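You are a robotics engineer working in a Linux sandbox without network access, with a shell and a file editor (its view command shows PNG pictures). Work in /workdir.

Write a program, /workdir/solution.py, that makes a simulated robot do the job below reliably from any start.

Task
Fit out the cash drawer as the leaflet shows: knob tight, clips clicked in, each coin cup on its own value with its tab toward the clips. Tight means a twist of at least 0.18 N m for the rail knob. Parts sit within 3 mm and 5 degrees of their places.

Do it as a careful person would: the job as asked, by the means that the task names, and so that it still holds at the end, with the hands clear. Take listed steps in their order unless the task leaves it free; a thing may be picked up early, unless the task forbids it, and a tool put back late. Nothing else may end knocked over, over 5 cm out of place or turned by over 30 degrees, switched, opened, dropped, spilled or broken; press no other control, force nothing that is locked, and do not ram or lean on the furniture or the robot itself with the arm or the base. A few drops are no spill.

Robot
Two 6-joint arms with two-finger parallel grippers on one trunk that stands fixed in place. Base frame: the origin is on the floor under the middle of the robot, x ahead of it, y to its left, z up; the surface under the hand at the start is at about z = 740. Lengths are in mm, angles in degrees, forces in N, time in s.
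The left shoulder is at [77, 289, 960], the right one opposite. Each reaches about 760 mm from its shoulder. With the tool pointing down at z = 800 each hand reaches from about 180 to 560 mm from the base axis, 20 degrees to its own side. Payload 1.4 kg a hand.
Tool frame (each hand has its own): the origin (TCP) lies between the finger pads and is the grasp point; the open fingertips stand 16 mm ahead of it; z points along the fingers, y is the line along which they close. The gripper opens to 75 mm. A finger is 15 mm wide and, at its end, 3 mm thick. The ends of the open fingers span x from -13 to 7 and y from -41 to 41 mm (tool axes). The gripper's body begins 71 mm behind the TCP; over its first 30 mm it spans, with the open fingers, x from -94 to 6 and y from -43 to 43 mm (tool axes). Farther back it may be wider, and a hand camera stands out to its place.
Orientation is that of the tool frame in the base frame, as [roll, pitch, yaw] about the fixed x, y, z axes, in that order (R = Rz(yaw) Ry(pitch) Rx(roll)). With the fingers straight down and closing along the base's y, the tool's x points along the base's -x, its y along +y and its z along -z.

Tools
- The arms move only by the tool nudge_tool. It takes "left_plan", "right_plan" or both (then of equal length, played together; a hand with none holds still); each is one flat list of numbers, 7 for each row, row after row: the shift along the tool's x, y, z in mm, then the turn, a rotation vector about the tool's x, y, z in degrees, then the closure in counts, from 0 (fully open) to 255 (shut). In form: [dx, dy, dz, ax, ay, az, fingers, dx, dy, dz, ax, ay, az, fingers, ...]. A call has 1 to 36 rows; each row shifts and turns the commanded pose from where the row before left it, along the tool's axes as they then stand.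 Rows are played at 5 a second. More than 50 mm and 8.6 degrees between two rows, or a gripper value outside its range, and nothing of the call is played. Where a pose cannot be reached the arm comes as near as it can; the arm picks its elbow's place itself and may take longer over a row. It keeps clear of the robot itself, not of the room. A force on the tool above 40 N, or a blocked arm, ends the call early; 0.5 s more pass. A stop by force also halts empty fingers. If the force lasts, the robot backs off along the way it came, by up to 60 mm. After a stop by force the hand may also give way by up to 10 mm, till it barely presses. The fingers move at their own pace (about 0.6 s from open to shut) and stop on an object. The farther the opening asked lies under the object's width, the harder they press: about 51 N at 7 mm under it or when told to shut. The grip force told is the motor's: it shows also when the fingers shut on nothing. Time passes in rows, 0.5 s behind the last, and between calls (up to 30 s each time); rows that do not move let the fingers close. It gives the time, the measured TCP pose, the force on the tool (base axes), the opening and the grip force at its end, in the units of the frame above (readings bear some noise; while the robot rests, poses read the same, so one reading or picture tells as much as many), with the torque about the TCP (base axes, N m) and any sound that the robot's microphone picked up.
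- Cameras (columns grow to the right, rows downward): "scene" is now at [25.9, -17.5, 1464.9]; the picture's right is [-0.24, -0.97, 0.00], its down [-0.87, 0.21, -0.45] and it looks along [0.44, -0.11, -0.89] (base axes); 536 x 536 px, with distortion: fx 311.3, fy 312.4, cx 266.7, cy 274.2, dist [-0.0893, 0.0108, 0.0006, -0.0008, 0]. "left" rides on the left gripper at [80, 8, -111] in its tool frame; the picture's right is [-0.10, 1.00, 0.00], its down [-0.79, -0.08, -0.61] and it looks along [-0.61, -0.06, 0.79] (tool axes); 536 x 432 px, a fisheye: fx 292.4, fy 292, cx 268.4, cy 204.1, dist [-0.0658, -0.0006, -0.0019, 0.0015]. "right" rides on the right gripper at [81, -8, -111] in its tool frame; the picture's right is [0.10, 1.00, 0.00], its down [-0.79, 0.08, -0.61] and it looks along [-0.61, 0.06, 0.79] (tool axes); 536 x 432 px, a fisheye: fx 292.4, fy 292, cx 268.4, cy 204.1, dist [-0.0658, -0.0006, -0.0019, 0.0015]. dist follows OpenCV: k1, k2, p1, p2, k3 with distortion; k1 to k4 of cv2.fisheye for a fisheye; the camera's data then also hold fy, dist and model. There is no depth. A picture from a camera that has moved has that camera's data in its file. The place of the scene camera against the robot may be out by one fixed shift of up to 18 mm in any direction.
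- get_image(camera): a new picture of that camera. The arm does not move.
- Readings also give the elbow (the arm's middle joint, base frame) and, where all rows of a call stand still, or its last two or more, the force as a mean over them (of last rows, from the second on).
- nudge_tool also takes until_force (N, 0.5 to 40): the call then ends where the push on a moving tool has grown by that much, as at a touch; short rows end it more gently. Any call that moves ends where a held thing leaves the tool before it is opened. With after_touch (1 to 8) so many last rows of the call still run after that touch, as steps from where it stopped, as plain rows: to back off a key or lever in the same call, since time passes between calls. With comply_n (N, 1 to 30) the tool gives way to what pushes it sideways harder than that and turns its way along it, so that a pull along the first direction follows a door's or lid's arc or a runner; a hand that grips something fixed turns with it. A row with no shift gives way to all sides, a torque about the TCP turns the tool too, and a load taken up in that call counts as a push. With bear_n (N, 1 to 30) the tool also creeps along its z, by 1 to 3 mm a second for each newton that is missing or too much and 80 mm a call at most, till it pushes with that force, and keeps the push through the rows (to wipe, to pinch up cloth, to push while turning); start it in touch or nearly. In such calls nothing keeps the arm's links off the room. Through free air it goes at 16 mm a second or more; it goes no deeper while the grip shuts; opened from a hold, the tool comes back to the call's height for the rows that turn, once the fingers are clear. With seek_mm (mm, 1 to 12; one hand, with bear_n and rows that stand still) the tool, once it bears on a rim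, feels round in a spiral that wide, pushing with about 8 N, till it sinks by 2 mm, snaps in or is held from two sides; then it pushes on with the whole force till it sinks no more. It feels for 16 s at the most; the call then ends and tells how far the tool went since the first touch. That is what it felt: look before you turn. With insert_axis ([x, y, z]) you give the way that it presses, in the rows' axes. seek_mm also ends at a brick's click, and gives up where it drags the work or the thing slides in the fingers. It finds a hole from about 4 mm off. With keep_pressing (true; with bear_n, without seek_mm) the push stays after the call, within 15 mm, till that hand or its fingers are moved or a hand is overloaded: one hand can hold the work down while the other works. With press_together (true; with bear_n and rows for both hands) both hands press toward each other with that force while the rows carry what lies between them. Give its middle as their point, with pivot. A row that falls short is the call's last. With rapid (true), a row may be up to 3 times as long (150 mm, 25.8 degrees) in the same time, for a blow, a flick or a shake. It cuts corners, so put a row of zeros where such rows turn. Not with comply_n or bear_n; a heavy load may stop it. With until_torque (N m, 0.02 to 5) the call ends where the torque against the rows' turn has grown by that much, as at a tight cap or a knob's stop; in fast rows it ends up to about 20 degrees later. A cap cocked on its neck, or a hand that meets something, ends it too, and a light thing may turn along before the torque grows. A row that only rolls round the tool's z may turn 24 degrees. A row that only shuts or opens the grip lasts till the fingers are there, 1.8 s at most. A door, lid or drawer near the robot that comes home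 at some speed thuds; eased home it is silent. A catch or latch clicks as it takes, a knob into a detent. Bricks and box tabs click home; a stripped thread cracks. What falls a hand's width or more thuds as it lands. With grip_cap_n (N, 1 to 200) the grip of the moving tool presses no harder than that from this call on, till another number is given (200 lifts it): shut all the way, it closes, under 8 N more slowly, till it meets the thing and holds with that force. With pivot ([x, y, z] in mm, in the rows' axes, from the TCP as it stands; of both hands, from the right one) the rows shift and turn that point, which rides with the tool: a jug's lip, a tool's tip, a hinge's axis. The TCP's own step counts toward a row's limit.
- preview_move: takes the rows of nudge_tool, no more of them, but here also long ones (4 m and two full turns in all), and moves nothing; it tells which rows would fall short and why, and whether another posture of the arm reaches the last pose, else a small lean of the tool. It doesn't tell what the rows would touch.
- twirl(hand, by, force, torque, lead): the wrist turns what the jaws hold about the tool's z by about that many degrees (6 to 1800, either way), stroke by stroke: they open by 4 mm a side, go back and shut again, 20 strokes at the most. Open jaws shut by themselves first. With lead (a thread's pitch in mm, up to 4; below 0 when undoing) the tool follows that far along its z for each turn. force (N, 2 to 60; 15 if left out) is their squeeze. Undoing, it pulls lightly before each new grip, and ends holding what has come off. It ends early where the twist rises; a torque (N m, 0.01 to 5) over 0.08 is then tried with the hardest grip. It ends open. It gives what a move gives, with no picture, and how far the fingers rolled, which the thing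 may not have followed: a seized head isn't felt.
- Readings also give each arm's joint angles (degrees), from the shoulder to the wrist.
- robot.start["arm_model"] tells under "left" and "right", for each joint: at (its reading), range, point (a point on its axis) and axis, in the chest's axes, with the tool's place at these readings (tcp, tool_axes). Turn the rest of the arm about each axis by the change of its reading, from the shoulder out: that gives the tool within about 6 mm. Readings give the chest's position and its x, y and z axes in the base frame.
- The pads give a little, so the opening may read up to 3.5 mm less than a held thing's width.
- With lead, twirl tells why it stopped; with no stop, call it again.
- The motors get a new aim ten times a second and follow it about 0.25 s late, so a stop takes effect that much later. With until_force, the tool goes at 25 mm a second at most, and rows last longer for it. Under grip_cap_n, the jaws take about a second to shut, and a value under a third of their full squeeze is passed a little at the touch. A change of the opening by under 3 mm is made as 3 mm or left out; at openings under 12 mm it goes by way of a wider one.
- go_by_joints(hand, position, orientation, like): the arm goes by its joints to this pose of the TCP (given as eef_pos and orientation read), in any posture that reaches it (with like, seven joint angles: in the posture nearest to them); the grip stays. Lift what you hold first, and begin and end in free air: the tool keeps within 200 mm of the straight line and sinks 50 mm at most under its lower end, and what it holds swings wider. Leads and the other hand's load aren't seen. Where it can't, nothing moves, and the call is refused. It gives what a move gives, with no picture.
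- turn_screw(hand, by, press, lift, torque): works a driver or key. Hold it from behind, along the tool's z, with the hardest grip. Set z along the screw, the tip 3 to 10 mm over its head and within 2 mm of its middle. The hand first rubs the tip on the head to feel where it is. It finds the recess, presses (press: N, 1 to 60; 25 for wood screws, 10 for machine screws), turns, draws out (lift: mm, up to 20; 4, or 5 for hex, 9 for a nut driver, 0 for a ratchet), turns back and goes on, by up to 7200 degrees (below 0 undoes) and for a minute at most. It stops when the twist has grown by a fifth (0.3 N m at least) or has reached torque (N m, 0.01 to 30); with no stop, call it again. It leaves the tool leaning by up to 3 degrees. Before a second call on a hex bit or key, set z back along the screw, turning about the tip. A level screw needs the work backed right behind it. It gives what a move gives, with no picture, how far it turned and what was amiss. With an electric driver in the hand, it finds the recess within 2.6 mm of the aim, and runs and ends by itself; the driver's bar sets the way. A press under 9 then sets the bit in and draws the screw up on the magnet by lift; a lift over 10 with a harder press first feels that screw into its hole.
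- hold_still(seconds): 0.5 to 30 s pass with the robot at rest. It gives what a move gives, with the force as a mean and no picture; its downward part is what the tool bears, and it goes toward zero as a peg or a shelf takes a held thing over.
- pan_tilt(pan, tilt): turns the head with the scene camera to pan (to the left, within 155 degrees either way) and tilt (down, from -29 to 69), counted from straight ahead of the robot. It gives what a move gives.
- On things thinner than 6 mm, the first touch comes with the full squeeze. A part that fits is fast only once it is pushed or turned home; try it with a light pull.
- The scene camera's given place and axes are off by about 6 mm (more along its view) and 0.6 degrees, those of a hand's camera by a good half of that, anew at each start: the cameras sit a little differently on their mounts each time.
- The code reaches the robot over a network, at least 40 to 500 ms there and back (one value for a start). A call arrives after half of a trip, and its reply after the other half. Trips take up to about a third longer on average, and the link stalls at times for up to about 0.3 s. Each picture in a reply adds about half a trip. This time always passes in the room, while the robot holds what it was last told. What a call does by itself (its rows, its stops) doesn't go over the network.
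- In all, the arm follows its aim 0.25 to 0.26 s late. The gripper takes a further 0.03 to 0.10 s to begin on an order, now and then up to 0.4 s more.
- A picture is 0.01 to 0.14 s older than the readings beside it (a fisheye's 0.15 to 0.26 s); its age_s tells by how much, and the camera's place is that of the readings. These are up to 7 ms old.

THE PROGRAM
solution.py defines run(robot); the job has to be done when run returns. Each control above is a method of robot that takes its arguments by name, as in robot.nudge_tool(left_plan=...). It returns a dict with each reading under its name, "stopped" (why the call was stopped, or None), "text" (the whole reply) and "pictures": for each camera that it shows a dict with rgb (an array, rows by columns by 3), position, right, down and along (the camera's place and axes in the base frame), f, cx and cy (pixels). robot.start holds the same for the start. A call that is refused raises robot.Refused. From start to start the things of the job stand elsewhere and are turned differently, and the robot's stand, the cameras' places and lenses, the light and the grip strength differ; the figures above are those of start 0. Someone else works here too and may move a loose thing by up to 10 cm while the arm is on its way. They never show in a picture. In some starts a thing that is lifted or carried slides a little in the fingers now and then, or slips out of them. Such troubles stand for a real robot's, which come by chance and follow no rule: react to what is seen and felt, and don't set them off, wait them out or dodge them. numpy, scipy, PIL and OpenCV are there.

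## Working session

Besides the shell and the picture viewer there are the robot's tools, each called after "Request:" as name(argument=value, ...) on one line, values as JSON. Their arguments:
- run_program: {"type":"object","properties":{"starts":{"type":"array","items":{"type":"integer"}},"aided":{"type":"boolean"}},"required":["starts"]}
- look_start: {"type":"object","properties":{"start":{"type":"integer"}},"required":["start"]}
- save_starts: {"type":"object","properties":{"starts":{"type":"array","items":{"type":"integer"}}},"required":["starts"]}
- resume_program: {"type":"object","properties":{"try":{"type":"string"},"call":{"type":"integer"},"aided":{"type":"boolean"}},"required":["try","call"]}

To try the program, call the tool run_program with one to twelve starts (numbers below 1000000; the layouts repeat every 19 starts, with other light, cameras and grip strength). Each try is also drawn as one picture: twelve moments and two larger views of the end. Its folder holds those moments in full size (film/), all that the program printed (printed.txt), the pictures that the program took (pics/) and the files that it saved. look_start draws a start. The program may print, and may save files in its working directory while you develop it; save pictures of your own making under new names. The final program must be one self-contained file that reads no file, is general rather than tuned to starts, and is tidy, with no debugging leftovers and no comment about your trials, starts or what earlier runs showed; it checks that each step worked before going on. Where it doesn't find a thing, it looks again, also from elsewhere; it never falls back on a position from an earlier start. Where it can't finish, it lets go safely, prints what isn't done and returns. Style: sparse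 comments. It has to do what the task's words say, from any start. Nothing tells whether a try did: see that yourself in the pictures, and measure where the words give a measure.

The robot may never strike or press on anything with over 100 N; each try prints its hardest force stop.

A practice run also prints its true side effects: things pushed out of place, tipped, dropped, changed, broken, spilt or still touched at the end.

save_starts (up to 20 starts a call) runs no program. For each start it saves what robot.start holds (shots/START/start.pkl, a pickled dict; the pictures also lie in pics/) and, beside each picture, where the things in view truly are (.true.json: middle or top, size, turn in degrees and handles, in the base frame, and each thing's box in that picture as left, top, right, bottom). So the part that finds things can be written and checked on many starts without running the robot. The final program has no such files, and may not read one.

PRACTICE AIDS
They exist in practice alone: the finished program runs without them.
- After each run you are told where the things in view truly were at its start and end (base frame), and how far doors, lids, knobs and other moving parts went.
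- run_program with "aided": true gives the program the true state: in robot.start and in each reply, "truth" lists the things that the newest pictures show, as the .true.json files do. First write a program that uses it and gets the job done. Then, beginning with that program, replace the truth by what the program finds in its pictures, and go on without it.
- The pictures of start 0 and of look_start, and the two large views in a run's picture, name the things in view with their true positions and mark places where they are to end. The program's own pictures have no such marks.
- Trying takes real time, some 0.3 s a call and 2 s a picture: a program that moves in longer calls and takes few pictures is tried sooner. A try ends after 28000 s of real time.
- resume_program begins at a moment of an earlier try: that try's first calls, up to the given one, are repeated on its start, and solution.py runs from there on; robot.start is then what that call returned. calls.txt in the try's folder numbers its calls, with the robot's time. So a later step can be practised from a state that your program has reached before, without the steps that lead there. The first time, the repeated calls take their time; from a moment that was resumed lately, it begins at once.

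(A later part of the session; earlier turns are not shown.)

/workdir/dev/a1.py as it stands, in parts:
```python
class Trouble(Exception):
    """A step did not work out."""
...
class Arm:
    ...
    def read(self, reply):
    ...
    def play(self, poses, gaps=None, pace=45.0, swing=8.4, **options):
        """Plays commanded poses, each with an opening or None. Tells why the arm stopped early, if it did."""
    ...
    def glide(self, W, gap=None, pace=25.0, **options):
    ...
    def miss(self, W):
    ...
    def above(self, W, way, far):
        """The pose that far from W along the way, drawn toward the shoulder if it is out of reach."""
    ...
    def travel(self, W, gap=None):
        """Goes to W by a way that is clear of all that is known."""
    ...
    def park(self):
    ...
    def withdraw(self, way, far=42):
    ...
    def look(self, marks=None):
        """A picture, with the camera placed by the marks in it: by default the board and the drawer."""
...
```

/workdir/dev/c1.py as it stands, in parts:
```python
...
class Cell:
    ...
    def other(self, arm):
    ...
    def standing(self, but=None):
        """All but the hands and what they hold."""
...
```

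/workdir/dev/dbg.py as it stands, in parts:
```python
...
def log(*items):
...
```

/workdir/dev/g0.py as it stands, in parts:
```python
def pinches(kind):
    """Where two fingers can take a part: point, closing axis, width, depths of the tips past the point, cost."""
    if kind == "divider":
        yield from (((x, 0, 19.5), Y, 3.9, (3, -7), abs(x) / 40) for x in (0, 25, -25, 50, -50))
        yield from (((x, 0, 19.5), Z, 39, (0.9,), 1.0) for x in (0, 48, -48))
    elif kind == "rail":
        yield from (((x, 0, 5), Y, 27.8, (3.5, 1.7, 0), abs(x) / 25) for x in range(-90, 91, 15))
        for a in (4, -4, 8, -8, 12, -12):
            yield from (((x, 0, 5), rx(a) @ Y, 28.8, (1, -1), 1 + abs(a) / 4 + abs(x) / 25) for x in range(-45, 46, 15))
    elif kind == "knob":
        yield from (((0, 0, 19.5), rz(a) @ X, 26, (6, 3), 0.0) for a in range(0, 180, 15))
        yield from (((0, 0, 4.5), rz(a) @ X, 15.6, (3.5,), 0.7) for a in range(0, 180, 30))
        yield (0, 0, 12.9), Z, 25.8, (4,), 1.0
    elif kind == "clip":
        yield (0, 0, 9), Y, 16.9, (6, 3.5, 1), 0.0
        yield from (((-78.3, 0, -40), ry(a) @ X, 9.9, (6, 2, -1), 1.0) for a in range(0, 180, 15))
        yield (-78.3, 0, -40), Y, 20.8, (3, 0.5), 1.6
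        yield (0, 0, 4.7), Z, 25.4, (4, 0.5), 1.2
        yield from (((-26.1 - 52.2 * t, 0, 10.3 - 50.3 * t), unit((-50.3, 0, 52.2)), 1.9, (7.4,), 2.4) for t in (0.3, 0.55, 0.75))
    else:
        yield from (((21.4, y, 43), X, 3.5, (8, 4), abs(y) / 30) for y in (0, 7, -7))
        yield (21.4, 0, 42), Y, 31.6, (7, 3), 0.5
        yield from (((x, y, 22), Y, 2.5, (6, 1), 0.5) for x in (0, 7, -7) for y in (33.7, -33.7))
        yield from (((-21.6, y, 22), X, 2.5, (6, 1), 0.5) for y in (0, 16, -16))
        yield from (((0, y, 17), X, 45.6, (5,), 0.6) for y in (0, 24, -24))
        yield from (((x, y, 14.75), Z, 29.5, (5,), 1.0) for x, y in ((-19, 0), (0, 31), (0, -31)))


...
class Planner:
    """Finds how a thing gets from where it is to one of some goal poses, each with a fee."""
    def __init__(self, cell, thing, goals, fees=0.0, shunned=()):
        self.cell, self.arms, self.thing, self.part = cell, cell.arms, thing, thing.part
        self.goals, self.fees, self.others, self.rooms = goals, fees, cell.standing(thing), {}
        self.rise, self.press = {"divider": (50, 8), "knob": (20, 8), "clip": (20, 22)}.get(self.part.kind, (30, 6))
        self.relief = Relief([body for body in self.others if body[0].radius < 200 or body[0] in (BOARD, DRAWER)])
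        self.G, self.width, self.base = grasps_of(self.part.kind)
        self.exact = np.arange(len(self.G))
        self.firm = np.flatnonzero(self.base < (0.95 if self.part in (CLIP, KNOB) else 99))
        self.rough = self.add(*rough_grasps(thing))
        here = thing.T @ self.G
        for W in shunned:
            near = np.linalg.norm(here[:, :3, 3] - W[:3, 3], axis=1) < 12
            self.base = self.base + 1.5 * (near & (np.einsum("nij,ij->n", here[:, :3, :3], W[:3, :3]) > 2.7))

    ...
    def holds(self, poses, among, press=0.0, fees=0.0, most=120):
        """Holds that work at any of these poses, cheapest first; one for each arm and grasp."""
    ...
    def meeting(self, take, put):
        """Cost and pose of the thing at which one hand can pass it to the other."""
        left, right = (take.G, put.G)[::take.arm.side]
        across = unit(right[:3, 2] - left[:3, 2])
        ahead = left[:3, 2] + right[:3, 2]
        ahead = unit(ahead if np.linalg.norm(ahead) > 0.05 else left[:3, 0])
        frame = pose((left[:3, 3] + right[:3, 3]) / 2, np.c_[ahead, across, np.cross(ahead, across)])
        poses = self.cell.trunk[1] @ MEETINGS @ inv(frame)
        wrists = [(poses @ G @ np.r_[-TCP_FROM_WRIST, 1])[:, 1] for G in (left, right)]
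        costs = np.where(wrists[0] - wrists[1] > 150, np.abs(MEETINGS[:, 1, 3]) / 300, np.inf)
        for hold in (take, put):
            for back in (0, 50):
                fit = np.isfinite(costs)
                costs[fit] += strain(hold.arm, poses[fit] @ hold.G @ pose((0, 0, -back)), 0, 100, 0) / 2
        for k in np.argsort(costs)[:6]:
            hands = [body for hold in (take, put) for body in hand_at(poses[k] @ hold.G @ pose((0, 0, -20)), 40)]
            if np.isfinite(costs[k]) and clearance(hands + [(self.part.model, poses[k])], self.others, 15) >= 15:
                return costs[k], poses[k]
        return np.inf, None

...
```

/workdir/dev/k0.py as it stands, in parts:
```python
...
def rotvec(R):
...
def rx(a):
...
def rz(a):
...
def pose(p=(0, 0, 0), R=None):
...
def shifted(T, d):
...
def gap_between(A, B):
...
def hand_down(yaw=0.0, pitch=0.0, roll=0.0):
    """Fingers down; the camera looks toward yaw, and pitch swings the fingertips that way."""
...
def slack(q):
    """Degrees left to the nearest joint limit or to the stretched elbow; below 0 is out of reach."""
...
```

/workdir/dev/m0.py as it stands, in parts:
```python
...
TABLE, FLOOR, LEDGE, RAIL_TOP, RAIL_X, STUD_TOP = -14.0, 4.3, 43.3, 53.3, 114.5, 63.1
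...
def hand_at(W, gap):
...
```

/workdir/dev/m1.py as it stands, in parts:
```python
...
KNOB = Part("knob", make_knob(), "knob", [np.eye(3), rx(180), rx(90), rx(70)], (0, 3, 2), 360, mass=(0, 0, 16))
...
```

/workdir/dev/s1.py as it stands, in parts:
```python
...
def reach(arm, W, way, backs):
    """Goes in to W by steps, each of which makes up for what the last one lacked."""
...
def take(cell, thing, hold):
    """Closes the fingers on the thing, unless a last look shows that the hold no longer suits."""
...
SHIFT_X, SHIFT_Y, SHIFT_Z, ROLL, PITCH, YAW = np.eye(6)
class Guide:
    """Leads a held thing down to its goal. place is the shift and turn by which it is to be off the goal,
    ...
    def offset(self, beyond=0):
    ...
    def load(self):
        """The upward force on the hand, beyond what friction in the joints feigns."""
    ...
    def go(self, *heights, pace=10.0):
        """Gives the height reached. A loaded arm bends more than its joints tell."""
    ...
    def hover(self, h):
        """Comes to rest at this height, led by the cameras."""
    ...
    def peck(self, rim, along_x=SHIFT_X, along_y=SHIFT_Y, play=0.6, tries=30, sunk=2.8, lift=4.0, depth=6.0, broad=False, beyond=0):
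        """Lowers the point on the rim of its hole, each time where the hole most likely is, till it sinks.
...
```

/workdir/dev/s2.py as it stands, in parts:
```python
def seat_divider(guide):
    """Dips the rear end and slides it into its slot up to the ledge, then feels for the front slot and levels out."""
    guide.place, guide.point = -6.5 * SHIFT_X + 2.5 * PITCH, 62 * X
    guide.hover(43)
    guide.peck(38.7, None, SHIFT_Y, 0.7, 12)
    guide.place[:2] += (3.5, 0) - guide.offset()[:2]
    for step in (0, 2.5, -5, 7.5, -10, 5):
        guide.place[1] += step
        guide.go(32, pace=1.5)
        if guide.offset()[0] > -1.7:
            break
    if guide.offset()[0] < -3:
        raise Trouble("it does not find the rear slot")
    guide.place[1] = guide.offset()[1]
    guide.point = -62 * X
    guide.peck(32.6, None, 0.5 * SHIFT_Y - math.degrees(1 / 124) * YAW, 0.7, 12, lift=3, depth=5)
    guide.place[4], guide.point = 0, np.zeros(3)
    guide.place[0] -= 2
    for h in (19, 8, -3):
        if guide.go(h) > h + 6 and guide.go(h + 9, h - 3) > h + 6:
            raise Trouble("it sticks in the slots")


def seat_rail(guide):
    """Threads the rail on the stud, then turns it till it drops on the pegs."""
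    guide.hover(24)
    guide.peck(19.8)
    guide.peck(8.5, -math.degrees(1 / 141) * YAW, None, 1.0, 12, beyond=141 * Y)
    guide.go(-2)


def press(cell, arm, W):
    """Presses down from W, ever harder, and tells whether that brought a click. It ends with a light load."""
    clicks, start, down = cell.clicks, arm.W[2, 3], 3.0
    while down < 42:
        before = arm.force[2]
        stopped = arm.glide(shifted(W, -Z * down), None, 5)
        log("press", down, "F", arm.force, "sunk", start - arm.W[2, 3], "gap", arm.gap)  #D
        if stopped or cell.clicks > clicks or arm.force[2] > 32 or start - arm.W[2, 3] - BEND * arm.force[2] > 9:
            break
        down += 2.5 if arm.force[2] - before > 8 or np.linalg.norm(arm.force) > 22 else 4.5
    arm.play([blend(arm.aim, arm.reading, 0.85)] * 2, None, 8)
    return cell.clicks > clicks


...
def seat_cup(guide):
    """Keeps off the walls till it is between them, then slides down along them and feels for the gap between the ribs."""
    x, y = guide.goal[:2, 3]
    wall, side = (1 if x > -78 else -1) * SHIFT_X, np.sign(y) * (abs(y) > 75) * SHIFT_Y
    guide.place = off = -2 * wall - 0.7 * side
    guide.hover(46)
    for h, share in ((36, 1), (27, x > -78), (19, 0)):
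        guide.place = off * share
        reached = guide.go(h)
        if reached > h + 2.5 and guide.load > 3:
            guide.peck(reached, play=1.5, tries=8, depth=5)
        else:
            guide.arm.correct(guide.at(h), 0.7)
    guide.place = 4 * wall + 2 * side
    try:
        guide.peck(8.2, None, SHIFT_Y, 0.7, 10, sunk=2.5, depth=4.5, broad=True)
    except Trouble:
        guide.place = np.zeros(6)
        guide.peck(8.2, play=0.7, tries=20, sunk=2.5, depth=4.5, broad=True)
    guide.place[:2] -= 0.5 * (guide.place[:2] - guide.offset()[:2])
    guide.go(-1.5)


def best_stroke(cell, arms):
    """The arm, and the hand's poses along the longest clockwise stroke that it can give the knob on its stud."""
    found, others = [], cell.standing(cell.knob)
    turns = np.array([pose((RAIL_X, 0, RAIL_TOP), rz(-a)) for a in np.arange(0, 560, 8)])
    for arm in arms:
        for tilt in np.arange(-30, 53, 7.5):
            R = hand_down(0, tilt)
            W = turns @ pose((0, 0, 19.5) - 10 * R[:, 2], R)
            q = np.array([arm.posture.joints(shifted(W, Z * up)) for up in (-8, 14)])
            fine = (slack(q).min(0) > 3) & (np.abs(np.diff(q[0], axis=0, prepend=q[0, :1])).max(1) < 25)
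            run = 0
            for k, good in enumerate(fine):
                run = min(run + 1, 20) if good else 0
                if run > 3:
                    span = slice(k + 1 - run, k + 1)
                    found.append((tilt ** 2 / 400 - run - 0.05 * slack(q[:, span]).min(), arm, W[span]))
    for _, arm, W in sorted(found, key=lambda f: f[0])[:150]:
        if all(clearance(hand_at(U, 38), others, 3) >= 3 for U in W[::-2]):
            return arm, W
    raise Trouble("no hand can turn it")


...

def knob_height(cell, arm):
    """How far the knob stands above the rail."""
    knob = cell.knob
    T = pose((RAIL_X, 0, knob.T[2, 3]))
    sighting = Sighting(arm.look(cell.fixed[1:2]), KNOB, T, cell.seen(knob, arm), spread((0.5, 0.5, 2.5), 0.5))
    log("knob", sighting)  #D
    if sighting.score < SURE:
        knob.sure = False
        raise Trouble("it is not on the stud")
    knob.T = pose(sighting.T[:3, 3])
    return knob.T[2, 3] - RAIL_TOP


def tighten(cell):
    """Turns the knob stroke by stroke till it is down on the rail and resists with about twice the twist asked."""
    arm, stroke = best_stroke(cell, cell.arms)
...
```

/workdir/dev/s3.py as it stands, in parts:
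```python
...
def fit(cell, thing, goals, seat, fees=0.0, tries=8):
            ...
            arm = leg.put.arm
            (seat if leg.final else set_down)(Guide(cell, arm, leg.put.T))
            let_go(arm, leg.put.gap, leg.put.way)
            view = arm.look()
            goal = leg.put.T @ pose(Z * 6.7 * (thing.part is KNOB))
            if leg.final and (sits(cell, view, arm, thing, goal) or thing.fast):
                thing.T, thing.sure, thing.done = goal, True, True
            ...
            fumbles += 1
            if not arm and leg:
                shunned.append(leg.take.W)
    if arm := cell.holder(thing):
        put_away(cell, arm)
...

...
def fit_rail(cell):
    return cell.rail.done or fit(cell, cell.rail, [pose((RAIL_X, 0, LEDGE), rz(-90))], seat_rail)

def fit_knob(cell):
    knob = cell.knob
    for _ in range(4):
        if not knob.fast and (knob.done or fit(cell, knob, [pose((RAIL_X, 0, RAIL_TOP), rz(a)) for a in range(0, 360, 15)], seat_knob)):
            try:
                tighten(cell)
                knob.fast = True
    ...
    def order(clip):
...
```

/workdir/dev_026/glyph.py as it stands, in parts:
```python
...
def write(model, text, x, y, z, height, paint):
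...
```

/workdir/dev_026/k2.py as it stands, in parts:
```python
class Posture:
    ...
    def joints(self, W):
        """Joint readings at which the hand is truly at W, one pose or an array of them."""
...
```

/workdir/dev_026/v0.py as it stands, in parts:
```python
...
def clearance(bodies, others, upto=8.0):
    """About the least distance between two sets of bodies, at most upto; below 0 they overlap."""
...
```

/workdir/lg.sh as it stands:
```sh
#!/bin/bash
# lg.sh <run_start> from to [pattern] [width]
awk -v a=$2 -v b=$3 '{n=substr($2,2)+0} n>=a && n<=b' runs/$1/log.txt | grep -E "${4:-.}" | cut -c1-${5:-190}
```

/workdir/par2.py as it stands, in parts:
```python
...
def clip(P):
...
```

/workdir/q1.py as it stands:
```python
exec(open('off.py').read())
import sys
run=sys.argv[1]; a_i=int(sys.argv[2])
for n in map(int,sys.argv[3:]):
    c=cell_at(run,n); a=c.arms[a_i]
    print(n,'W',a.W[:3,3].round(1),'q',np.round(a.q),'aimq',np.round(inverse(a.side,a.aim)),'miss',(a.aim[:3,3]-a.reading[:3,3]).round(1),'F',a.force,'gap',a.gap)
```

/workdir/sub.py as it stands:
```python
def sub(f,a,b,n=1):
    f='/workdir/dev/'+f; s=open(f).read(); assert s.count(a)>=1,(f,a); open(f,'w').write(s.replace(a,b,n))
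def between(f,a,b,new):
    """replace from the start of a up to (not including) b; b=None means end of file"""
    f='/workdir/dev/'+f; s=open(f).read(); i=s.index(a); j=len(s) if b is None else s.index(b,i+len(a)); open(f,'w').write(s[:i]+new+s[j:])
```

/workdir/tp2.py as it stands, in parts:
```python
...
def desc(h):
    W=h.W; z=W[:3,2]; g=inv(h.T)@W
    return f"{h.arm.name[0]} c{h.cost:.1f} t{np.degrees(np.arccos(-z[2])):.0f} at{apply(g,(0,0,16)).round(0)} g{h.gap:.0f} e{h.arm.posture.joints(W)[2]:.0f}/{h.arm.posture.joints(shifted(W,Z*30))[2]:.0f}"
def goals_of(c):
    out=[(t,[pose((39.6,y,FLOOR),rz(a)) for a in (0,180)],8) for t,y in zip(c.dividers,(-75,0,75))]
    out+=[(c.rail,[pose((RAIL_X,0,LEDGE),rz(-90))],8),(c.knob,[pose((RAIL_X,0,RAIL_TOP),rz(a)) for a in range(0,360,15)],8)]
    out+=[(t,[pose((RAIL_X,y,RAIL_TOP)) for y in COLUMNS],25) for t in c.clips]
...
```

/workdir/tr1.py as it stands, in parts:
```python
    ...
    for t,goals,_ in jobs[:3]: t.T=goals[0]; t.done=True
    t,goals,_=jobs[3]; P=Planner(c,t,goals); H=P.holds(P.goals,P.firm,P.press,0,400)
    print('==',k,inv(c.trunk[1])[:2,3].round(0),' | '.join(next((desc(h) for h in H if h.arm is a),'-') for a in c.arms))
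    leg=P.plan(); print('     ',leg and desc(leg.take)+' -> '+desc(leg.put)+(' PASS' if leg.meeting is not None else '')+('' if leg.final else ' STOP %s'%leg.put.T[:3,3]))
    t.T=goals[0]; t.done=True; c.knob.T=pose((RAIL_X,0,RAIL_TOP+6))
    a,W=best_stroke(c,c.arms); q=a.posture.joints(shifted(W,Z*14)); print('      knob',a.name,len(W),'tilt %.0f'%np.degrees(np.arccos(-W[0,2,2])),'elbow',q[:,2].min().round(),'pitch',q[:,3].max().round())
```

```bash
cd /workdir; python - <<'E'
from sub import *
sub('g0.py','''        for a in (4, -4, 8, -8, 12, -12):
            yield from (((x, 0, 5), rx(a) @ Y, 28.8, (1, -1), 1 + abs(a) / 4 + abs(x) / 25) for x in range(-45, 46, 15))''',
'''        for a in (4, -4, 8, -8, 12, -12):
            yield from (((x, 0, 5), rx(a) @ Y, 28.2 + abs(a) / 12, (1.5, 0.5, -0.5), 0.6 + abs(a) / 10 + abs(x) / 20) for x in range(-45, 46, 15))''')
s=open('/workdir/tp2.py').read()
s=s.replace('''g{h.gap:.0f} e''','''s{np.degrees(np.arcsin(g[2,1])):.0f} g{h.gap:.0f} e''')
open('/workdir/tp2.py','w').write(s)
E
(python tr1.py 2 5 4 > /tmp/a.txt 2>&1 &  python tr1.py 7 8 15 > /tmp/b.txt 2>&1; wait); cat /tmp/a.txt /tmp/b.txt
```

```text
== 2 [471.   4.] l c5.5 t24 at[-45.  -0.   5.] s-8 g45 e44/40 | r c4.7 t24 at[30. -0.  5.] s8 g45 e46/42
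      l c4.0 t45 at[-30.  -0.   5.] s4 g45 e140/139 -> l c9.1 t45 at[-30.  -0.   5.] s4 g45 e36/29
      knob left 13 tilt 45 elbow 30.0 pitch 53.0
== 5 [463.  14.] l c4.2 t24 at[-15.  -0.   5.] s-8 g45 e44/39 | r c7.7 t24 at[45. -0.  5.] s8 g45 e40/35
      l c4.0 t45 at[-30.  -0.   5.] s4 g45 e141/140 -> l c3.1 t45 at[-30.  -0.   5.] s4 g45 e41/36
      knob left 15 tilt 52 elbow 32.0 pitch 53.0
== 4 [413. -29.] l c2.5 t45 at[-15.   0.   5.] s0 g44 e47/43 | r c1.8 t38 at[0. 0. 5.] s0 g44 e50/45
      l c2.0 t45 at[-15.   0.   5.] s0 g44 e150/148 -> l c1.3 t45 at[-15.   0.   5.] s0 g44 e47/43
      knob right 16 tilt 30 elbow 32.0 pitch 70.0
== 7 [475. -34.] - | r c6.5 t14 at[45. -0.  5.] s12 g45 e43/37
      l c0.0 t0 at[0. 0. 2.] s-0 g44 e72/70 -> l c0.0 t0 at[0. 0. 2.] s0 g44 e72/69 STOP [  0. 400.   8.]
      knob right 13 tilt 45 elbow 40.0 pitch 49.0
== 8 [414. -97.] l c2.5 t45 at[-15.   0.   5.] s0 g44 e47/43 | r c0.8 t8 at[-0. -0.  2.] s0 g44 e58/54
      l c2.0 t45 at[-15.   0.   5.] s0 g44 e155/154 -> l c1.3 t45 at[-15.   0.   5.] s0 g44 e47/43
      knob right 20 tilt 15 elbow 29.0 pitch 79.0
== 15 [433.   6.] l c1.7 t38 at[ 0. -0.  5.] s0 g44 e54/50 | r c2.0 t45 at[0. 0. 5.] s0 g44 e54/50
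      l c1.3 t30 at[-14.  -0.   4.] s0 g44 e134/132 -> l c0.9 t30 at[-14.  -0.   4.] s0 g44 e47/42
      knob left 15 tilt 30 elbow 35.0 pitch 63.0
```

```bash
cd /workdir; python - <<'E'
from sub import *
sub('g0.py','''        for a in (4, -4, 8, -8, 12, -12):
            yield from (((x, 0, 5), rx(a) @ Y, 28.2 + abs(a) / 12, (1.5, 0.5, -0.5), 0.6 + abs(a) / 10 + abs(x) / 20) for x in range(-45, 46, 15))''',
'''        for a in (6, -6, 9, -9, 12, -12):
            yield from (((x, 0, 5), rx(a) @ Y, 28.2 + abs(a) / 12, (3, 1), 0.3 + abs(a) / 10 + abs(x) / 20) for x in range(-45, 46, 15))''')
s=open('/workdir/tp2.py').read()
s=s.replace('[pose((RAIL_X,0,LEDGE),rz(-90))]','[pose((RAIL_X,0,LEDGE+up),rz(-90)) for up in (0,4.3)]')
open('/workdir/tp2.py','w').write(s)
s=open('/workdir/tr1.py').read()
s=s.replace('P=Planner(c,t,goals); H=P.holds(P.goals,P.firm,P.press,0,400)','P=Planner(c,t,goals,np.array([0,.8])); H=P.holds(P.goals,P.firm,P.press,P.fees,400)').replace("'' if leg.final else","' z%.1f'%leg.put.T[2,3] if leg.final else")
open('/workdir/tr1.py','w').write(s)
E
(python tr1.py 2 5 4 > /tmp/a.txt 2>&1 &  python tr1.py 7 8 15 > /tmp/b.txt 2>&1; wait); cat /tmp/a.txt /tmp/b.txt | grep -v knob
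```

```text
== 2 [471.   4.] l c3.7 t31 at[-14.   0.   2.] s-9 g45 e46/43 | r c3.5 t60 at[14.  0.  4.] s0 g44 e48/45
      l c3.1 t46 at[-13.   0.   3.] s9 g45 e137/136 -> l c2.0 t46 at[-13.   0.   3.] s9 g45 e49/45 z47.6
== 5 [463.  14.] l c3.7 t53 at[-13.   0.   3.] s6 g45 e52/49 | r c4.1 t53 at[13.  0.  3.] s-9 g45 e50/47
      l c2.5 t46 at[1. 0. 4.] s9 g45 e135/134 -> l c2.3 t46 at[1. 0. 4.] s9 g45 e51/47 z47.6
== 4 [413. -29.] l c2.5 t45 at[-15.   0.   5.] s0 g44 e47/43 | r c1.8 t38 at[0. 0. 5.] s0 g44 e50/45
      l c2.0 t45 at[-15.   0.   5.] s0 g44 e150/148 -> l c1.3 t45 at[-15.   0.   5.] s0 g44 e47/43 z43.3
== 7 [475. -34.] l c4.3 t53 at[-13.   0.   3.] s9 g45 e47/44 | r c3.8 t32 at[-0.  0.  4.] s12 g45 e50/47
      l c3.4 t53 at[-13.   0.   3.] s9 g45 e145/145 -> l c2.3 t53 at[-13.   0.   3.] s9 g45 e47/44 z47.6
== 8 [414. -97.] l c2.5 t45 at[-15.   0.   5.] s0 g44 e47/43 | r c0.8 t8 at[-0. -0.  2.] s0 g44 e58/54
      l c2.0 t45 at[-15.   0.   5.] s0 g44 e155/154 -> l c1.3 t45 at[-15.   0.   5.] s0 g44 e47/43 z43.3
== 15 [433.   6.] l c1.7 t38 at[ 0. -0.  5.] s0 g44 e54/50 | r c2.0 t45 at[0. 0. 5.] s0 g44 e54/50
      l c1.3 t30 at[-14.  -0.   4.] s0 g44 e134/132 -> l c0.9 t30 at[-14.  -0.   4.] s0 g44 e47/42 z43.3
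```

```bash
cd /workdir; ./lg.sh 029_start36 190 203 . 170; ./lg.sh 029_start32 220 232 . 150; python - <<'E'
from sub import *
between('s2.py','''    for step in (0, 2.5, -5, 7.5, -10, 5):''','''    guide.point = -62 * X''','''    for step in (0, 2.5, 2.5, -5, -2.5, -2.5, -2.5, 7.5, 5, 2.5):
        guide.place[1] += step
        guide.go(32, pace=1.5)
        if guide.offset()[0] > -1.7:
            break
    if guide.offset()[0] < -3:
        raise Trouble("it does not find the rear slot")
    guide.goal = shifted(guide.goal, Y * 0.8 * guide.offset()[1])
    guide.place[1] = guide.offset()[1]
''')
between('s2.py','def seat_rail','def press(','''def seat_rail(guide):
    """Threads the rail on the stud, then turns it till it drops on the pegs. Fingers that reach below it let go early."""
    early = guide.goal[2, 3] - LEDGE
    guide.goal = shifted(guide.goal, -Z * early)
    guide.hover(24)
    guide.peck(19.8)
    guide.peck(8.5, -math.degrees(1 / 141) * YAW, None, 1.0, 12, beyond=141 * Y)
    guide.go(early - 2)
    return guide.goal


''')
sub('s2.py','''    guide.place[:2] -= 0.5 * (guide.place[:2] - guide.offset()[:2])
    guide.go(-1.5)
''','''    middle = 0.5 * (guide.offset()[:2] - 2.3 * (wall + side)[:2])
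    for _ in range(3):
        if np.abs(guide.offset()[:2] - middle).max() > 0.6:
            guide.place[:2] += np.clip(middle - guide.offset()[:2], -3, 3)
            guide.go(1)
    guide.go(-1.5)
''')
between('s2.py','def best_stroke','def knob_height','''def best_stroke(cell, shunned):
    """The arm, and the hand's poses along a long and easy clockwise stroke that it can give the knob on its stud."""
    found, others = [], cell.standing(cell.knob)
    turns = np.array([pose((RAIL_X, 0, RAIL_TOP), rz(-a)) for a in np.arange(0, 560, 8)])
    for arm in cell.arms:
        for tilt in np.arange(-30, 61, 7.5):
            R = hand_down(0, tilt)
            W = turns @ pose((0, 0, 19.5) - 10 * R[:, 2], R)
            q = np.array([arm.posture.joints(shifted(W, Z * up)) for up in (-6, 12)])
            fine = (slack(q).min(0) > 3) & (np.abs(np.diff(q[0], axis=0, prepend=q[0, :1])).max(1) < 25)
            costs = np.maximum(0, 44 - q[1, :, 2]) ** 2 / 15 + np.maximum(0, q[0, :, 3] - 68) ** 2 / 25 - 0.05 * slack(q).min(0)
            costs += 6 * sum(other is arm and np.abs(q[0] - bad).max(1) < 12 for other, bad in shunned)
            for run in (20, 17, 14, 12, 10, 8, 6, 4):
                found += [(tilt ** 2 / 400 + costs[k:k + run].max() - 14 * math.log(run), arm, W[k:k + run])
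                          for k in range(len(W) - run) if fine[k:k + run].all()]
    for _, arm, W in sorted(found, key=lambda f: f[0])[:400]:
        if all(clearance(hand_at(U, 38), others, 3) >= 3 for U in W[::-2]):
            return arm, W
    raise Trouble("no hand can turn it")


def seat_knob(guide):
    guide.hover(14)
    guide.peck(10.7, play=1.0, sunk=2.0)
    return shifted(guide.goal, Z * 6.7)


''')
between('s2.py','def tighten',None,'''def turn_knob(arm, path, drag):
    """One stroke and back. Gives the steps made and, where the knob stopped it, the twist beyond the joints' drag."""
    arm.play([arm.aim], [0])
    if not 19 < arm.gap < 29:
        raise Trouble("the fingers missed it")
    stopped, most = arm.play([arm.order(W) for W in path[1:]], until_torque=0.45), 0.0
    at = int(np.argmin([gap_between(W, arm.W)[1] for W in path]))
    if stopped and "torque" not in stopped:
        raise Trouble(stopped)
    if not stopped:
        drag.append(arm.torque[2])
    while stopped and at + 1 < len(path) and most < 0.36:
        at += 1
        arm.glide(path[at])
        most = max(most, arm.torque[2] - np.median(drag))
    log("stroke", at, "most %.2f" % most, arm.torque[2], arm.gap, arm.miss(path[at]))  #D
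    if stopped:
        arm.play([arm.reading])
    arm.play([arm.aim], [40])
    if stopped := arm.play([arm.order(W) for W in path[at::-2] + path[:1] * 2], None, 45, 17, rapid=True):
        raise Trouble(stopped)
    return at, most


def tighten(cell, shunned):
    """Turns the knob stroke by stroke till it is down on the rail and resists with about twice the twist asked."""
    arm, stroke = best_stroke(cell, shunned)
    log("STROKE", arm.name, len(stroke), arm.posture.joints(stroke[0]), arm.posture.joints(stroke[-1]))  #D
    shunned.append((arm, arm.posture.joints(stroke[0])))
    cell.other(arm).park()
    arm.travel(arm.above(shifted(stroke[0], Z * 6), Z, 35), 40)
    try:
        h, drag, checked, turned = knob_height(cell, arm), [0.08], [], 0
        reach(arm, shifted(stroke[0], Z * h), Z, (15, 0))
        while len(checked) < 20:
            arm.trim = np.zeros(6)
            at, most = turn_knob(arm, [shifted(W, Z * max(0, h - 0.5 - turned / 360)) for W in stroke], drag)
            turned += 8 * at
            if most or turned > 450 or at < 2:
                h, turned = knob_height(cell, arm), 0
                checked.append(h)
                if h < 2.8 and most > (0.36 if len(checked) < 14 else 0.24):
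                    return
                if h > 2.8 and len(checked) > 3 and h > checked[-4] - 0.5:
                    break
        raise Trouble("it does not run down its thread")
    finally:
        arm.play([arm.aim], [42])
        arm.withdraw(Z, 35)
''')
sub('s3.py','''            (seat if leg.final else set_down)(Guide(cell, arm, leg.put.T))
''','''            rest = (seat if leg.final else set_down)(Guide(cell, arm, leg.put.T))
''')
sub('s3.py','''            view = arm.look()
            goal = leg.put.T @ pose(Z * 6.7 * (thing.part is KNOB))
''','''            view, goal = arm.look(), leg.put.T if rest is None else rest
''')
sub('s3.py','''            if not arm and leg:
                shunned.append(leg.take.W)
''','''            if leg and not arm:
                shunned.append(leg.take.W)
            if leg and leg.meeting is not None:
                shunned.append(leg.meeting)
''')
sub('s3.py','[pose((RAIL_X, 0, LEDGE), rz(-90))], seat_rail)','[pose((RAIL_X, 0, LEDGE + up), rz(-90)) for up in (0, 4.3)], seat_rail, (0, 0.8))')
sub('s3.py','''    knob = cell.knob
    for _ in range(4):''','''    knob, shunned = cell.knob, []
    for _ in range(4):''')
sub('s3.py','tighten(cell)','tighten(cell, shunned)')
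sub('g0.py','self.goals, self.fees, self.others, self.rooms = goals, fees, cell.standing(thing), {}','self.goals, self.fees, self.shunned, self.others, self.rooms = goals, np.array(fees), shunned, cell.standing(thing), {}')
sub('g0.py','''        for hold in (take, put):
            for back in (0, 50):''','''        for T in self.shunned:
            costs += 3 * (np.linalg.norm(poses[:, :3] - T[:3], axis=1) @ (60, 60, 60, 1) < 150)
        for hold in (take, put):
            for back in (0, 50):''')
E
sed -i 's/best_stroke(c,c.arms)/best_stroke(c,[])/' tr1.py
(python tr1.py 2 5 4 3 9 > /tmp/a.txt 2>&1 &  python tr1.py 7 8 15 10 18 > /tmp/b.txt 2>&1; wait); cat /tmp/a.txt /tmp/b.txt | grep -E "knob|Error|line"
```

```text
379 #192 stroke 15 19 h 1.9 most 0.00 0.02 0.0
388 #195 stroke 16 19 h 1.4 most 0.00 0.05 0.0
392 #197 look right [110.2  11.8  87.3] fix [ 1.8 -1.8 -0.1 -0.  -0.1 -0.1] sup 0.68 583 True
392 #197 knob <1.00 sup0.82 n96 col0.98 bl0.12 sh1.00 [115.2  -0.8  53.8] r[0.1 0.  0. ]>
395 #199 STOP right stopped in row 3 (right hand): the held thing left the tool; the commanded pose is now the measured one
395 #199 TROUBLE stopped in row 3 (right hand): the held thing left the tool; the commanded pose is now the measured one
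396 #201 look right [114.3   0.2 123. ] fix [ 1.3 -1.5  0.7 -0.1 -0.1 -0.1] sup 0.71 674 True
396 #201 knob <1.02 sup0.88 n77 col0.97 bl0.12 sh1.00 [114.8  -0.5  53.6] r[ 0.1 -0.   0. ]>
461 #220 go 19.5 [0. 0. 0. 0.] is [-1.6  0.1 21.1] F [-4.2  5.3  0.6] M [ 0.8  0.4 -0.4] gap 17.1
461 #221 look left [103.  -37.3  94.7] fix [ 0.5  0.4 -0.1 -0.1 -0.1 -0. ] sup 0.71 169 True
461 #221 held <0.76 sup0.69 n311 col0.66 bl0.19 sh0.89 [113.  -37.1  74.7] r[0.2 0.9 0.1]> change [ 0.   0.1 -0.1] [-0.   0.1  0.1]
463 #222 go 12.5 [0. 0. 0. 0.] is [-0.  -0.3 12.7] F [-0.7  1.5  2.1] M [ 0.4  1.1 -0.3] gap 17.1
465 #223 go 2.3 [0. 0. 0. 0.] is [ 0.6 -0.5  5.1] F [-6.3  8.5  3.5] M [-0.5 -0.4 -0.5] gap 17.1
466 #224 press 3.0 F [-2.6 -3.6 12.5] sunk 1.429716628926272 gap 17.1
467 #225 press 5.5 F [-7.9  2.8 14.7] sunk 2.2254583643701977 gap 17.1
468 #226 press 10.0 F [-6.5 -1.7 16.8] sunk 3.282674377236418 gap 17.1
469 #227 SOUND heard: snap
469 #227 STOP left stopped in row 1 (left hand): the force on the tool passed its limit at 40 N (the readings are from after the stop); the commanded 
469 #227 press 14.5 F [-2.4  3.   2.7] sunk 5.179943587186571 gap 17.1
473 #231 look left [104.4 -37.6 108.6] fix [ 0.7  0.4  1.  -0.1 -0.1  0. ] sup 0.70 174 True
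473 #231 sits clip <0.92 sup0.74 n215 col0.87 bl0.12 sh0.52 [113.9 -38.2  53.5] r[0.3 0.  0.1]> <0.89 sup0.79 n220 col0.75 bl0.14 sh0.60 [112.3 -37.5 
473 #231 PLAN clip <left c0.86 tilt32 tip[ 1.8 -0.   6. ] y[-0.  1.  0.] gap33> -> <left c0.97 tilt30 tip[1.8 0.  6. ] y[0. 1. 0.] gap26> goal[114.5  
      knob left 12 tilt 45 elbow 44.0 pitch 42.0
      knob left 14 tilt 52 elbow 51.0 pitch 37.0
      knob right 14 tilt 30 elbow 44.0 pitch 60.0
      knob right 17 tilt 30 elbow 44.0 pitch 63.0
      knob right 20 tilt 30 elbow 44.0 pitch 75.0
      knob right 12 tilt 45 elbow 46.0 pitch 44.0
      knob right 17 tilt 23 elbow 48.0 pitch 63.0
      knob left 17 tilt 45 elbow 47.0 pitch 55.0
      knob left 20 tilt 23 elbow 40.0 pitch 69.0
      knob right 20 tilt 15 elbow 48.0 pitch 72.0
```

```bash
cd /workdir; ./lg.sh 029_start36 135 215 "stroke|STOP|TROUBLE|knob <|look" 130; python q1.py 029_start36 1 $(seq 176 190) | cut -c1-170
```

```text
235 #141 look left [117.1   0.1 132.9] fix [1.1 0.4 0.  0.1 0.  0.1] sup 0.62 797 True
235 #141 sits knob <1.00 sup0.84 n69 col0.99 bl0.13 sh1.00 [115.5   0.5  59.8] r[  -0.2    0.  -150. ]> <1.00 sup0.84 n69 col0.99 
246 #144 look right [114.9  -0.1 124.9] fix [ 2.2 -0.2  0.4  0.2 -0.1 -0.1] sup 0.72 686 True
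246 #144 knob <1.03 sup0.88 n79 col0.97 bl0.12 sh1.00 [114.9  -0.3  59.9] r[0. 0. 0.]>
253 #147 stroke 1 19 h 6.2 most 0.00 0.06 24.8
262 #150 stroke 2 19 h 5.7 most 0.00 0.06 23.4
271 #153 stroke 3 19 h 5.3 most 0.00 0.02 24.5
280 #156 stroke 4 19 h 4.9 most 0.00 0.08 24.5
283 #158 look right [115.8   2.7  87.3] fix [-0.6  0.8  0.7  0.3 -0.   0.1] sup 0.68 561 True
283 #158 knob <0.93 sup0.77 n96 col0.96 bl0.14 sh1.00 [114.4   0.1  59.6] r[-0.1 -0.1  0. ]>
289 #160 stroke 5 19 h 5.9 most 0.00 0.06 23.0
298 #163 stroke 6 19 h 5.5 most 0.00 0.03 24.5
307 #166 stroke 7 19 h 5.0 most 0.00 0.05 24.5
316 #169 stroke 8 19 h 4.6 most 0.00 0.05 23.0
319 #171 look right [115.1   5.3  88.6] fix [-0.1  0.5  0.7  0.2 -0.   0.1] sup 0.68 568 True
319 #171 knob <0.98 sup0.82 n96 col0.98 bl0.14 sh1.00 [114.6   0.1  58.1] r[-0.  -0.1  0. ]>
325 #173 stroke 9 19 h 4.4 most 0.00 0.08 24.5
334 #176 stroke 10 19 h 4.0 most 0.00 0.07 24.5
343 #179 stroke 11 19 h 3.6 most 0.00 0.01 23.0
352 #182 stroke 12 19 h 3.1 most 0.00 0.05 24.5
355 #184 look right [113.    7.5  88.9] fix [-0.   0.6  0.3  0.2 -0.1  0.1] sup 0.68 584 True
355 #184 knob <1.02 sup0.87 n96 col0.99 bl0.14 sh1.00 [114.7   0.3  56.4] r[-0.1 -0.1  0. ]>
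362 #186 stroke 13 19 h 2.7 most 0.00 0.06 23.4
370 #189 stroke 14 19 h 2.3 most 0.00 0.05 23.0
379 #192 stroke 15 19 h 1.9 most 0.00 0.02 0.0
388 #195 stroke 16 19 h 1.4 most 0.00 0.05 0.0
392 #197 look right [110.2  11.8  87.3] fix [ 1.8 -1.8 -0.1 -0.  -0.1 -0.1] sup 0.68 583 True
392 #197 knob <1.00 sup0.82 n96 col0.98 bl0.12 sh1.00 [115.2  -0.8  53.8] r[0.1 0.  0. ]>
395 #199 STOP right stopped in row 3 (right hand): the held thing left the tool; the commanded pose is now the measured one
395 #199 TROUBLE stopped in row 3 (right hand): the held thing left the tool; the commanded pose is now the measured one
396 #201 look right [114.3   0.2 123. ] fix [ 1.3 -1.5  0.7 -0.1 -0.1 -0.1] sup 0.71 674 True
396 #201 knob <1.02 sup0.88 n77 col0.97 bl0.12 sh1.00 [114.8  -0.5  53.6] r[ 0.1 -0.   0. ]>
403 #204 STOP right stopped in row 14 (right hand): the torque grew by the amount asked; the commanded pose is now the measured on
404 #205 stroke 1 13 h 0.3 most 0.57 0.65 23.0
407 #207 look right [117.  -1.  81.] fix [-1.1  0.8  0.4  0.2  0.1 -0. ] sup 0.64 541 True
407 #207 knob <0.90 sup0.77 n90 col0.95 bl0.17 sh1.00 [114.5   0.1  54.9] r[-0.  -0.1 -0. ]>
416 #212 look left [126.9 255.8 108.2] fix [-0.1  0.6 -0.6  0.1 -0.   0.2] sup 0.74 274 True
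176 W [116.4   1.   88.3] q [ 32.  52.  58.  69.  -9. -61.] aimq [ 32.  52.  60.  68.  -7. -62.] miss [-2.9 -0.1 -1.7] F [-4.9 -5.  -0.4] gap 24.5
177 W [114.5   5.7  88.7] q [37. 52. 60. 71.  7. 84.] aimq [36. 51. 62. 70.  7. 85.] miss [ 0.6 -6.6 -2.1] F [ 5.9  3.2 -0.9] gap 40.3
178 W [112.3   4.   88.4] q [37. 51. 60. 71.  7. 85.] aimq [36. 51. 62. 70.  7. 85.] miss [ 2.9 -4.9 -1.9] F [5.6 3.4 0. ] gap 23.0
179 W [117.    0.5  88.3] q [ 32.  52.  59.  69.  -9. -61.] aimq [ 32.  52.  60.  68.  -7. -62.] miss [-3.5  0.4 -2. ] F [7.6 1.4 1.4] gap 23.0
180 W [114.5   6.   88.3] q [37. 51. 60. 70.  7. 84.] aimq [36. 51. 62. 70.  7. 85.] miss [ 0.6 -6.9 -2.1] F [ 5.8  3.4 -0.6] gap 40.0
181 W [112.2   4.2  88.8] q [37. 52. 60. 71.  7. 85.] aimq [36. 51. 62. 70.  7. 85.] miss [ 3.  -5.1 -2.7] F [-5.9 -4.9 -0.2] gap 24.8
182 W [117.1   0.9  88.9] q [ 32.  52.  58.  69.  -9. -61.] aimq [ 32.  52.  60.  68.  -7. -62.] miss [-3.6  0.  -3.1] F [9.2 3.  1.6] gap 24.5
183 W [113.4   5.8  88.7] q [37. 51. 60. 70.  7. 84.] aimq [36. 51. 62. 70.  7. 85.] miss [ 1.7 -6.7 -2.9] F [6.5 4.9 0.5] gap 39.6
184 W [112.9   7.3  88.9] q [37. 51. 60. 70.  7. 84.] aimq [36. 51. 62. 70.  7. 85.] miss [ 2.1 -8.4 -3.1] F [6.5 4.9 0.5] gap 39.6
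185 W [111.3   4.8  88.7] q [37. 51. 60. 71.  7. 84.] aimq [36. 51. 62. 70.  7. 85.] miss [ 3.8 -5.9 -3.1] F [-5.2 -3.6 -0.3] gap 23.8
186 W [118.3   0.7  89. ] q [ 32.  53.  58.  69.  -9. -61.] aimq [ 32.  52.  60.  68.  -7. -62.] miss [-4.8  0.3 -3.7] F [8.4 0.9 1. ] gap 23.4
187 W [113.5   7.3  88. ] q [37. 51. 60. 70.  7. 84.] aimq [36. 51. 62. 70.  7. 85.] miss [ 1.6 -8.2 -2.7] F [ 3.3  2.5 -1.5] gap 40.3
188 W [111.5   6.1  88.6] q [37. 52. 60. 71.  7. 84.] aimq [36. 51. 62. 70.  7. 85.] miss [ 3.6 -7.  -3.4] F [ 1.4 -0.4 -0.1] gap 23.0
189 W [118.7  -0.2  88.7] q [ 32.  52.  58.  69. -10. -61.] aimq [ 32.  52.  60.  68.  -7. -62.] miss [-5.2  1.2 -3.7] F [9.4 2.7 1.8] gap 23.0
190 W [114.1   8.   87.7] q [37. 52. 60. 70.  7. 84.] aimq [36. 51. 62. 69.  7. 85.] miss [ 1.  -8.9 -2.7] F [ 6.2  4.5 -0.2] gap 40.0
```

```bash
cd /workdir; python - <<'E'
exec(open('off.py').read())
np.set_printoptions(precision=1)
for run in ('029_start35','029_start36','029_start30'):
  for ai in (0,1):
    out=[];last=None
    for n in range(5,len(glob.glob(f'runs/{run}/state/*.pkl'))):
        v=pickle.load(open(f'runs/{run}/state/{n}.pkl','rb'))['arms'][ai][0]
        if np.abs(v['q']-v['rest']).max()<5 and v['aim'].tobytes()!=last:
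            last=v['aim'].tobytes(); out.append('%d%s%s'%(n,v['aim'][:3,3]-v['reading'][:3,3],rotvec(v['aim'][:3,:3]@v['reading'][:3,:3].T)))
    print(run,ai,' '.join(out[::max(1,len(out)//5)]))
E
```

```text
029_start35 0 16[-0.  -0.  -0.5][ 0.1  0.1 -0.2] 35[-1.7 -1.3  0.6][-0.   0.3 -0.1] 151[-1.2  2.1  2.3][ 0.2  0.2 -0. ] 281[0.4 4.8 0.3][ 0.3  0.1 -0.3]
029_start35 1 5[ 0.7 -0.9 -0.3][ 0.1  0.  -0.1] 32[-1.5 -0.8  1.1][0.3 0.1 0. ] 57[ 2.1  2.2 -0.5][ 0.3 -0.3 -0. ] 80[ 1.  -0.4  0.6][-0.   0.2 -0.3] 120[ 0.2 -0.6 -0.1][ 0.4 -0.2 -0.3] 206[-3.7  1.2  0.6][-0.2  0.3 -0.6]
029_start36 0 16[-1.  -0.8  1.6][-0.3 -0.1  0. ] 35[-0.4 -0.5 -0.1][-0.6  0.1 -0.2] 142[ 0.5  0.1 -0.5][ 0.  -0.5  0.3] 280[0.9 0.5 1. ][ 0.2 -0.   0.1]
029_start36 1 5[ 1.9  0.3 -0.5][ 0.3 -0.1 -0.3] 32[-1.7  0.6  1.2][ 0.2 -0.1 -0.5] 59[-1.1  1.8 -0.7][0.4 0.1 0.1] 83[-0.3  0.4 -0.7][ 0.1  0.3 -0.5] 108[ 0.  -0.7  0.8][ 0.1  0.3 -0.5] 210[ 0.6  0.8 -0.2][0.3 0.1 0. ]
029_start30 0 16[ 1.2 -1.5  0.3][-0.2 -0.1  0.3] 288[0. 0. 0.][0. 0. 0.] 289[ 1.7 -0.8 -1.9][-0.   0.  -0.2]
029_start30 1 5[-0.8  1.3  1.5][-0.  -0.2 -0.4] 30[-0.  -0.9  1.7][ 0.2 -0.1  0.2] 55[-0.7  1.6 -0.8][ 0.2  0.5 -0.1] 79[0.2 0.1 2. ][ 0.4  0.6 -0.3] 104[ 0.4 -0.5 -0.4][-0.1  0.4 -0. ]
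```

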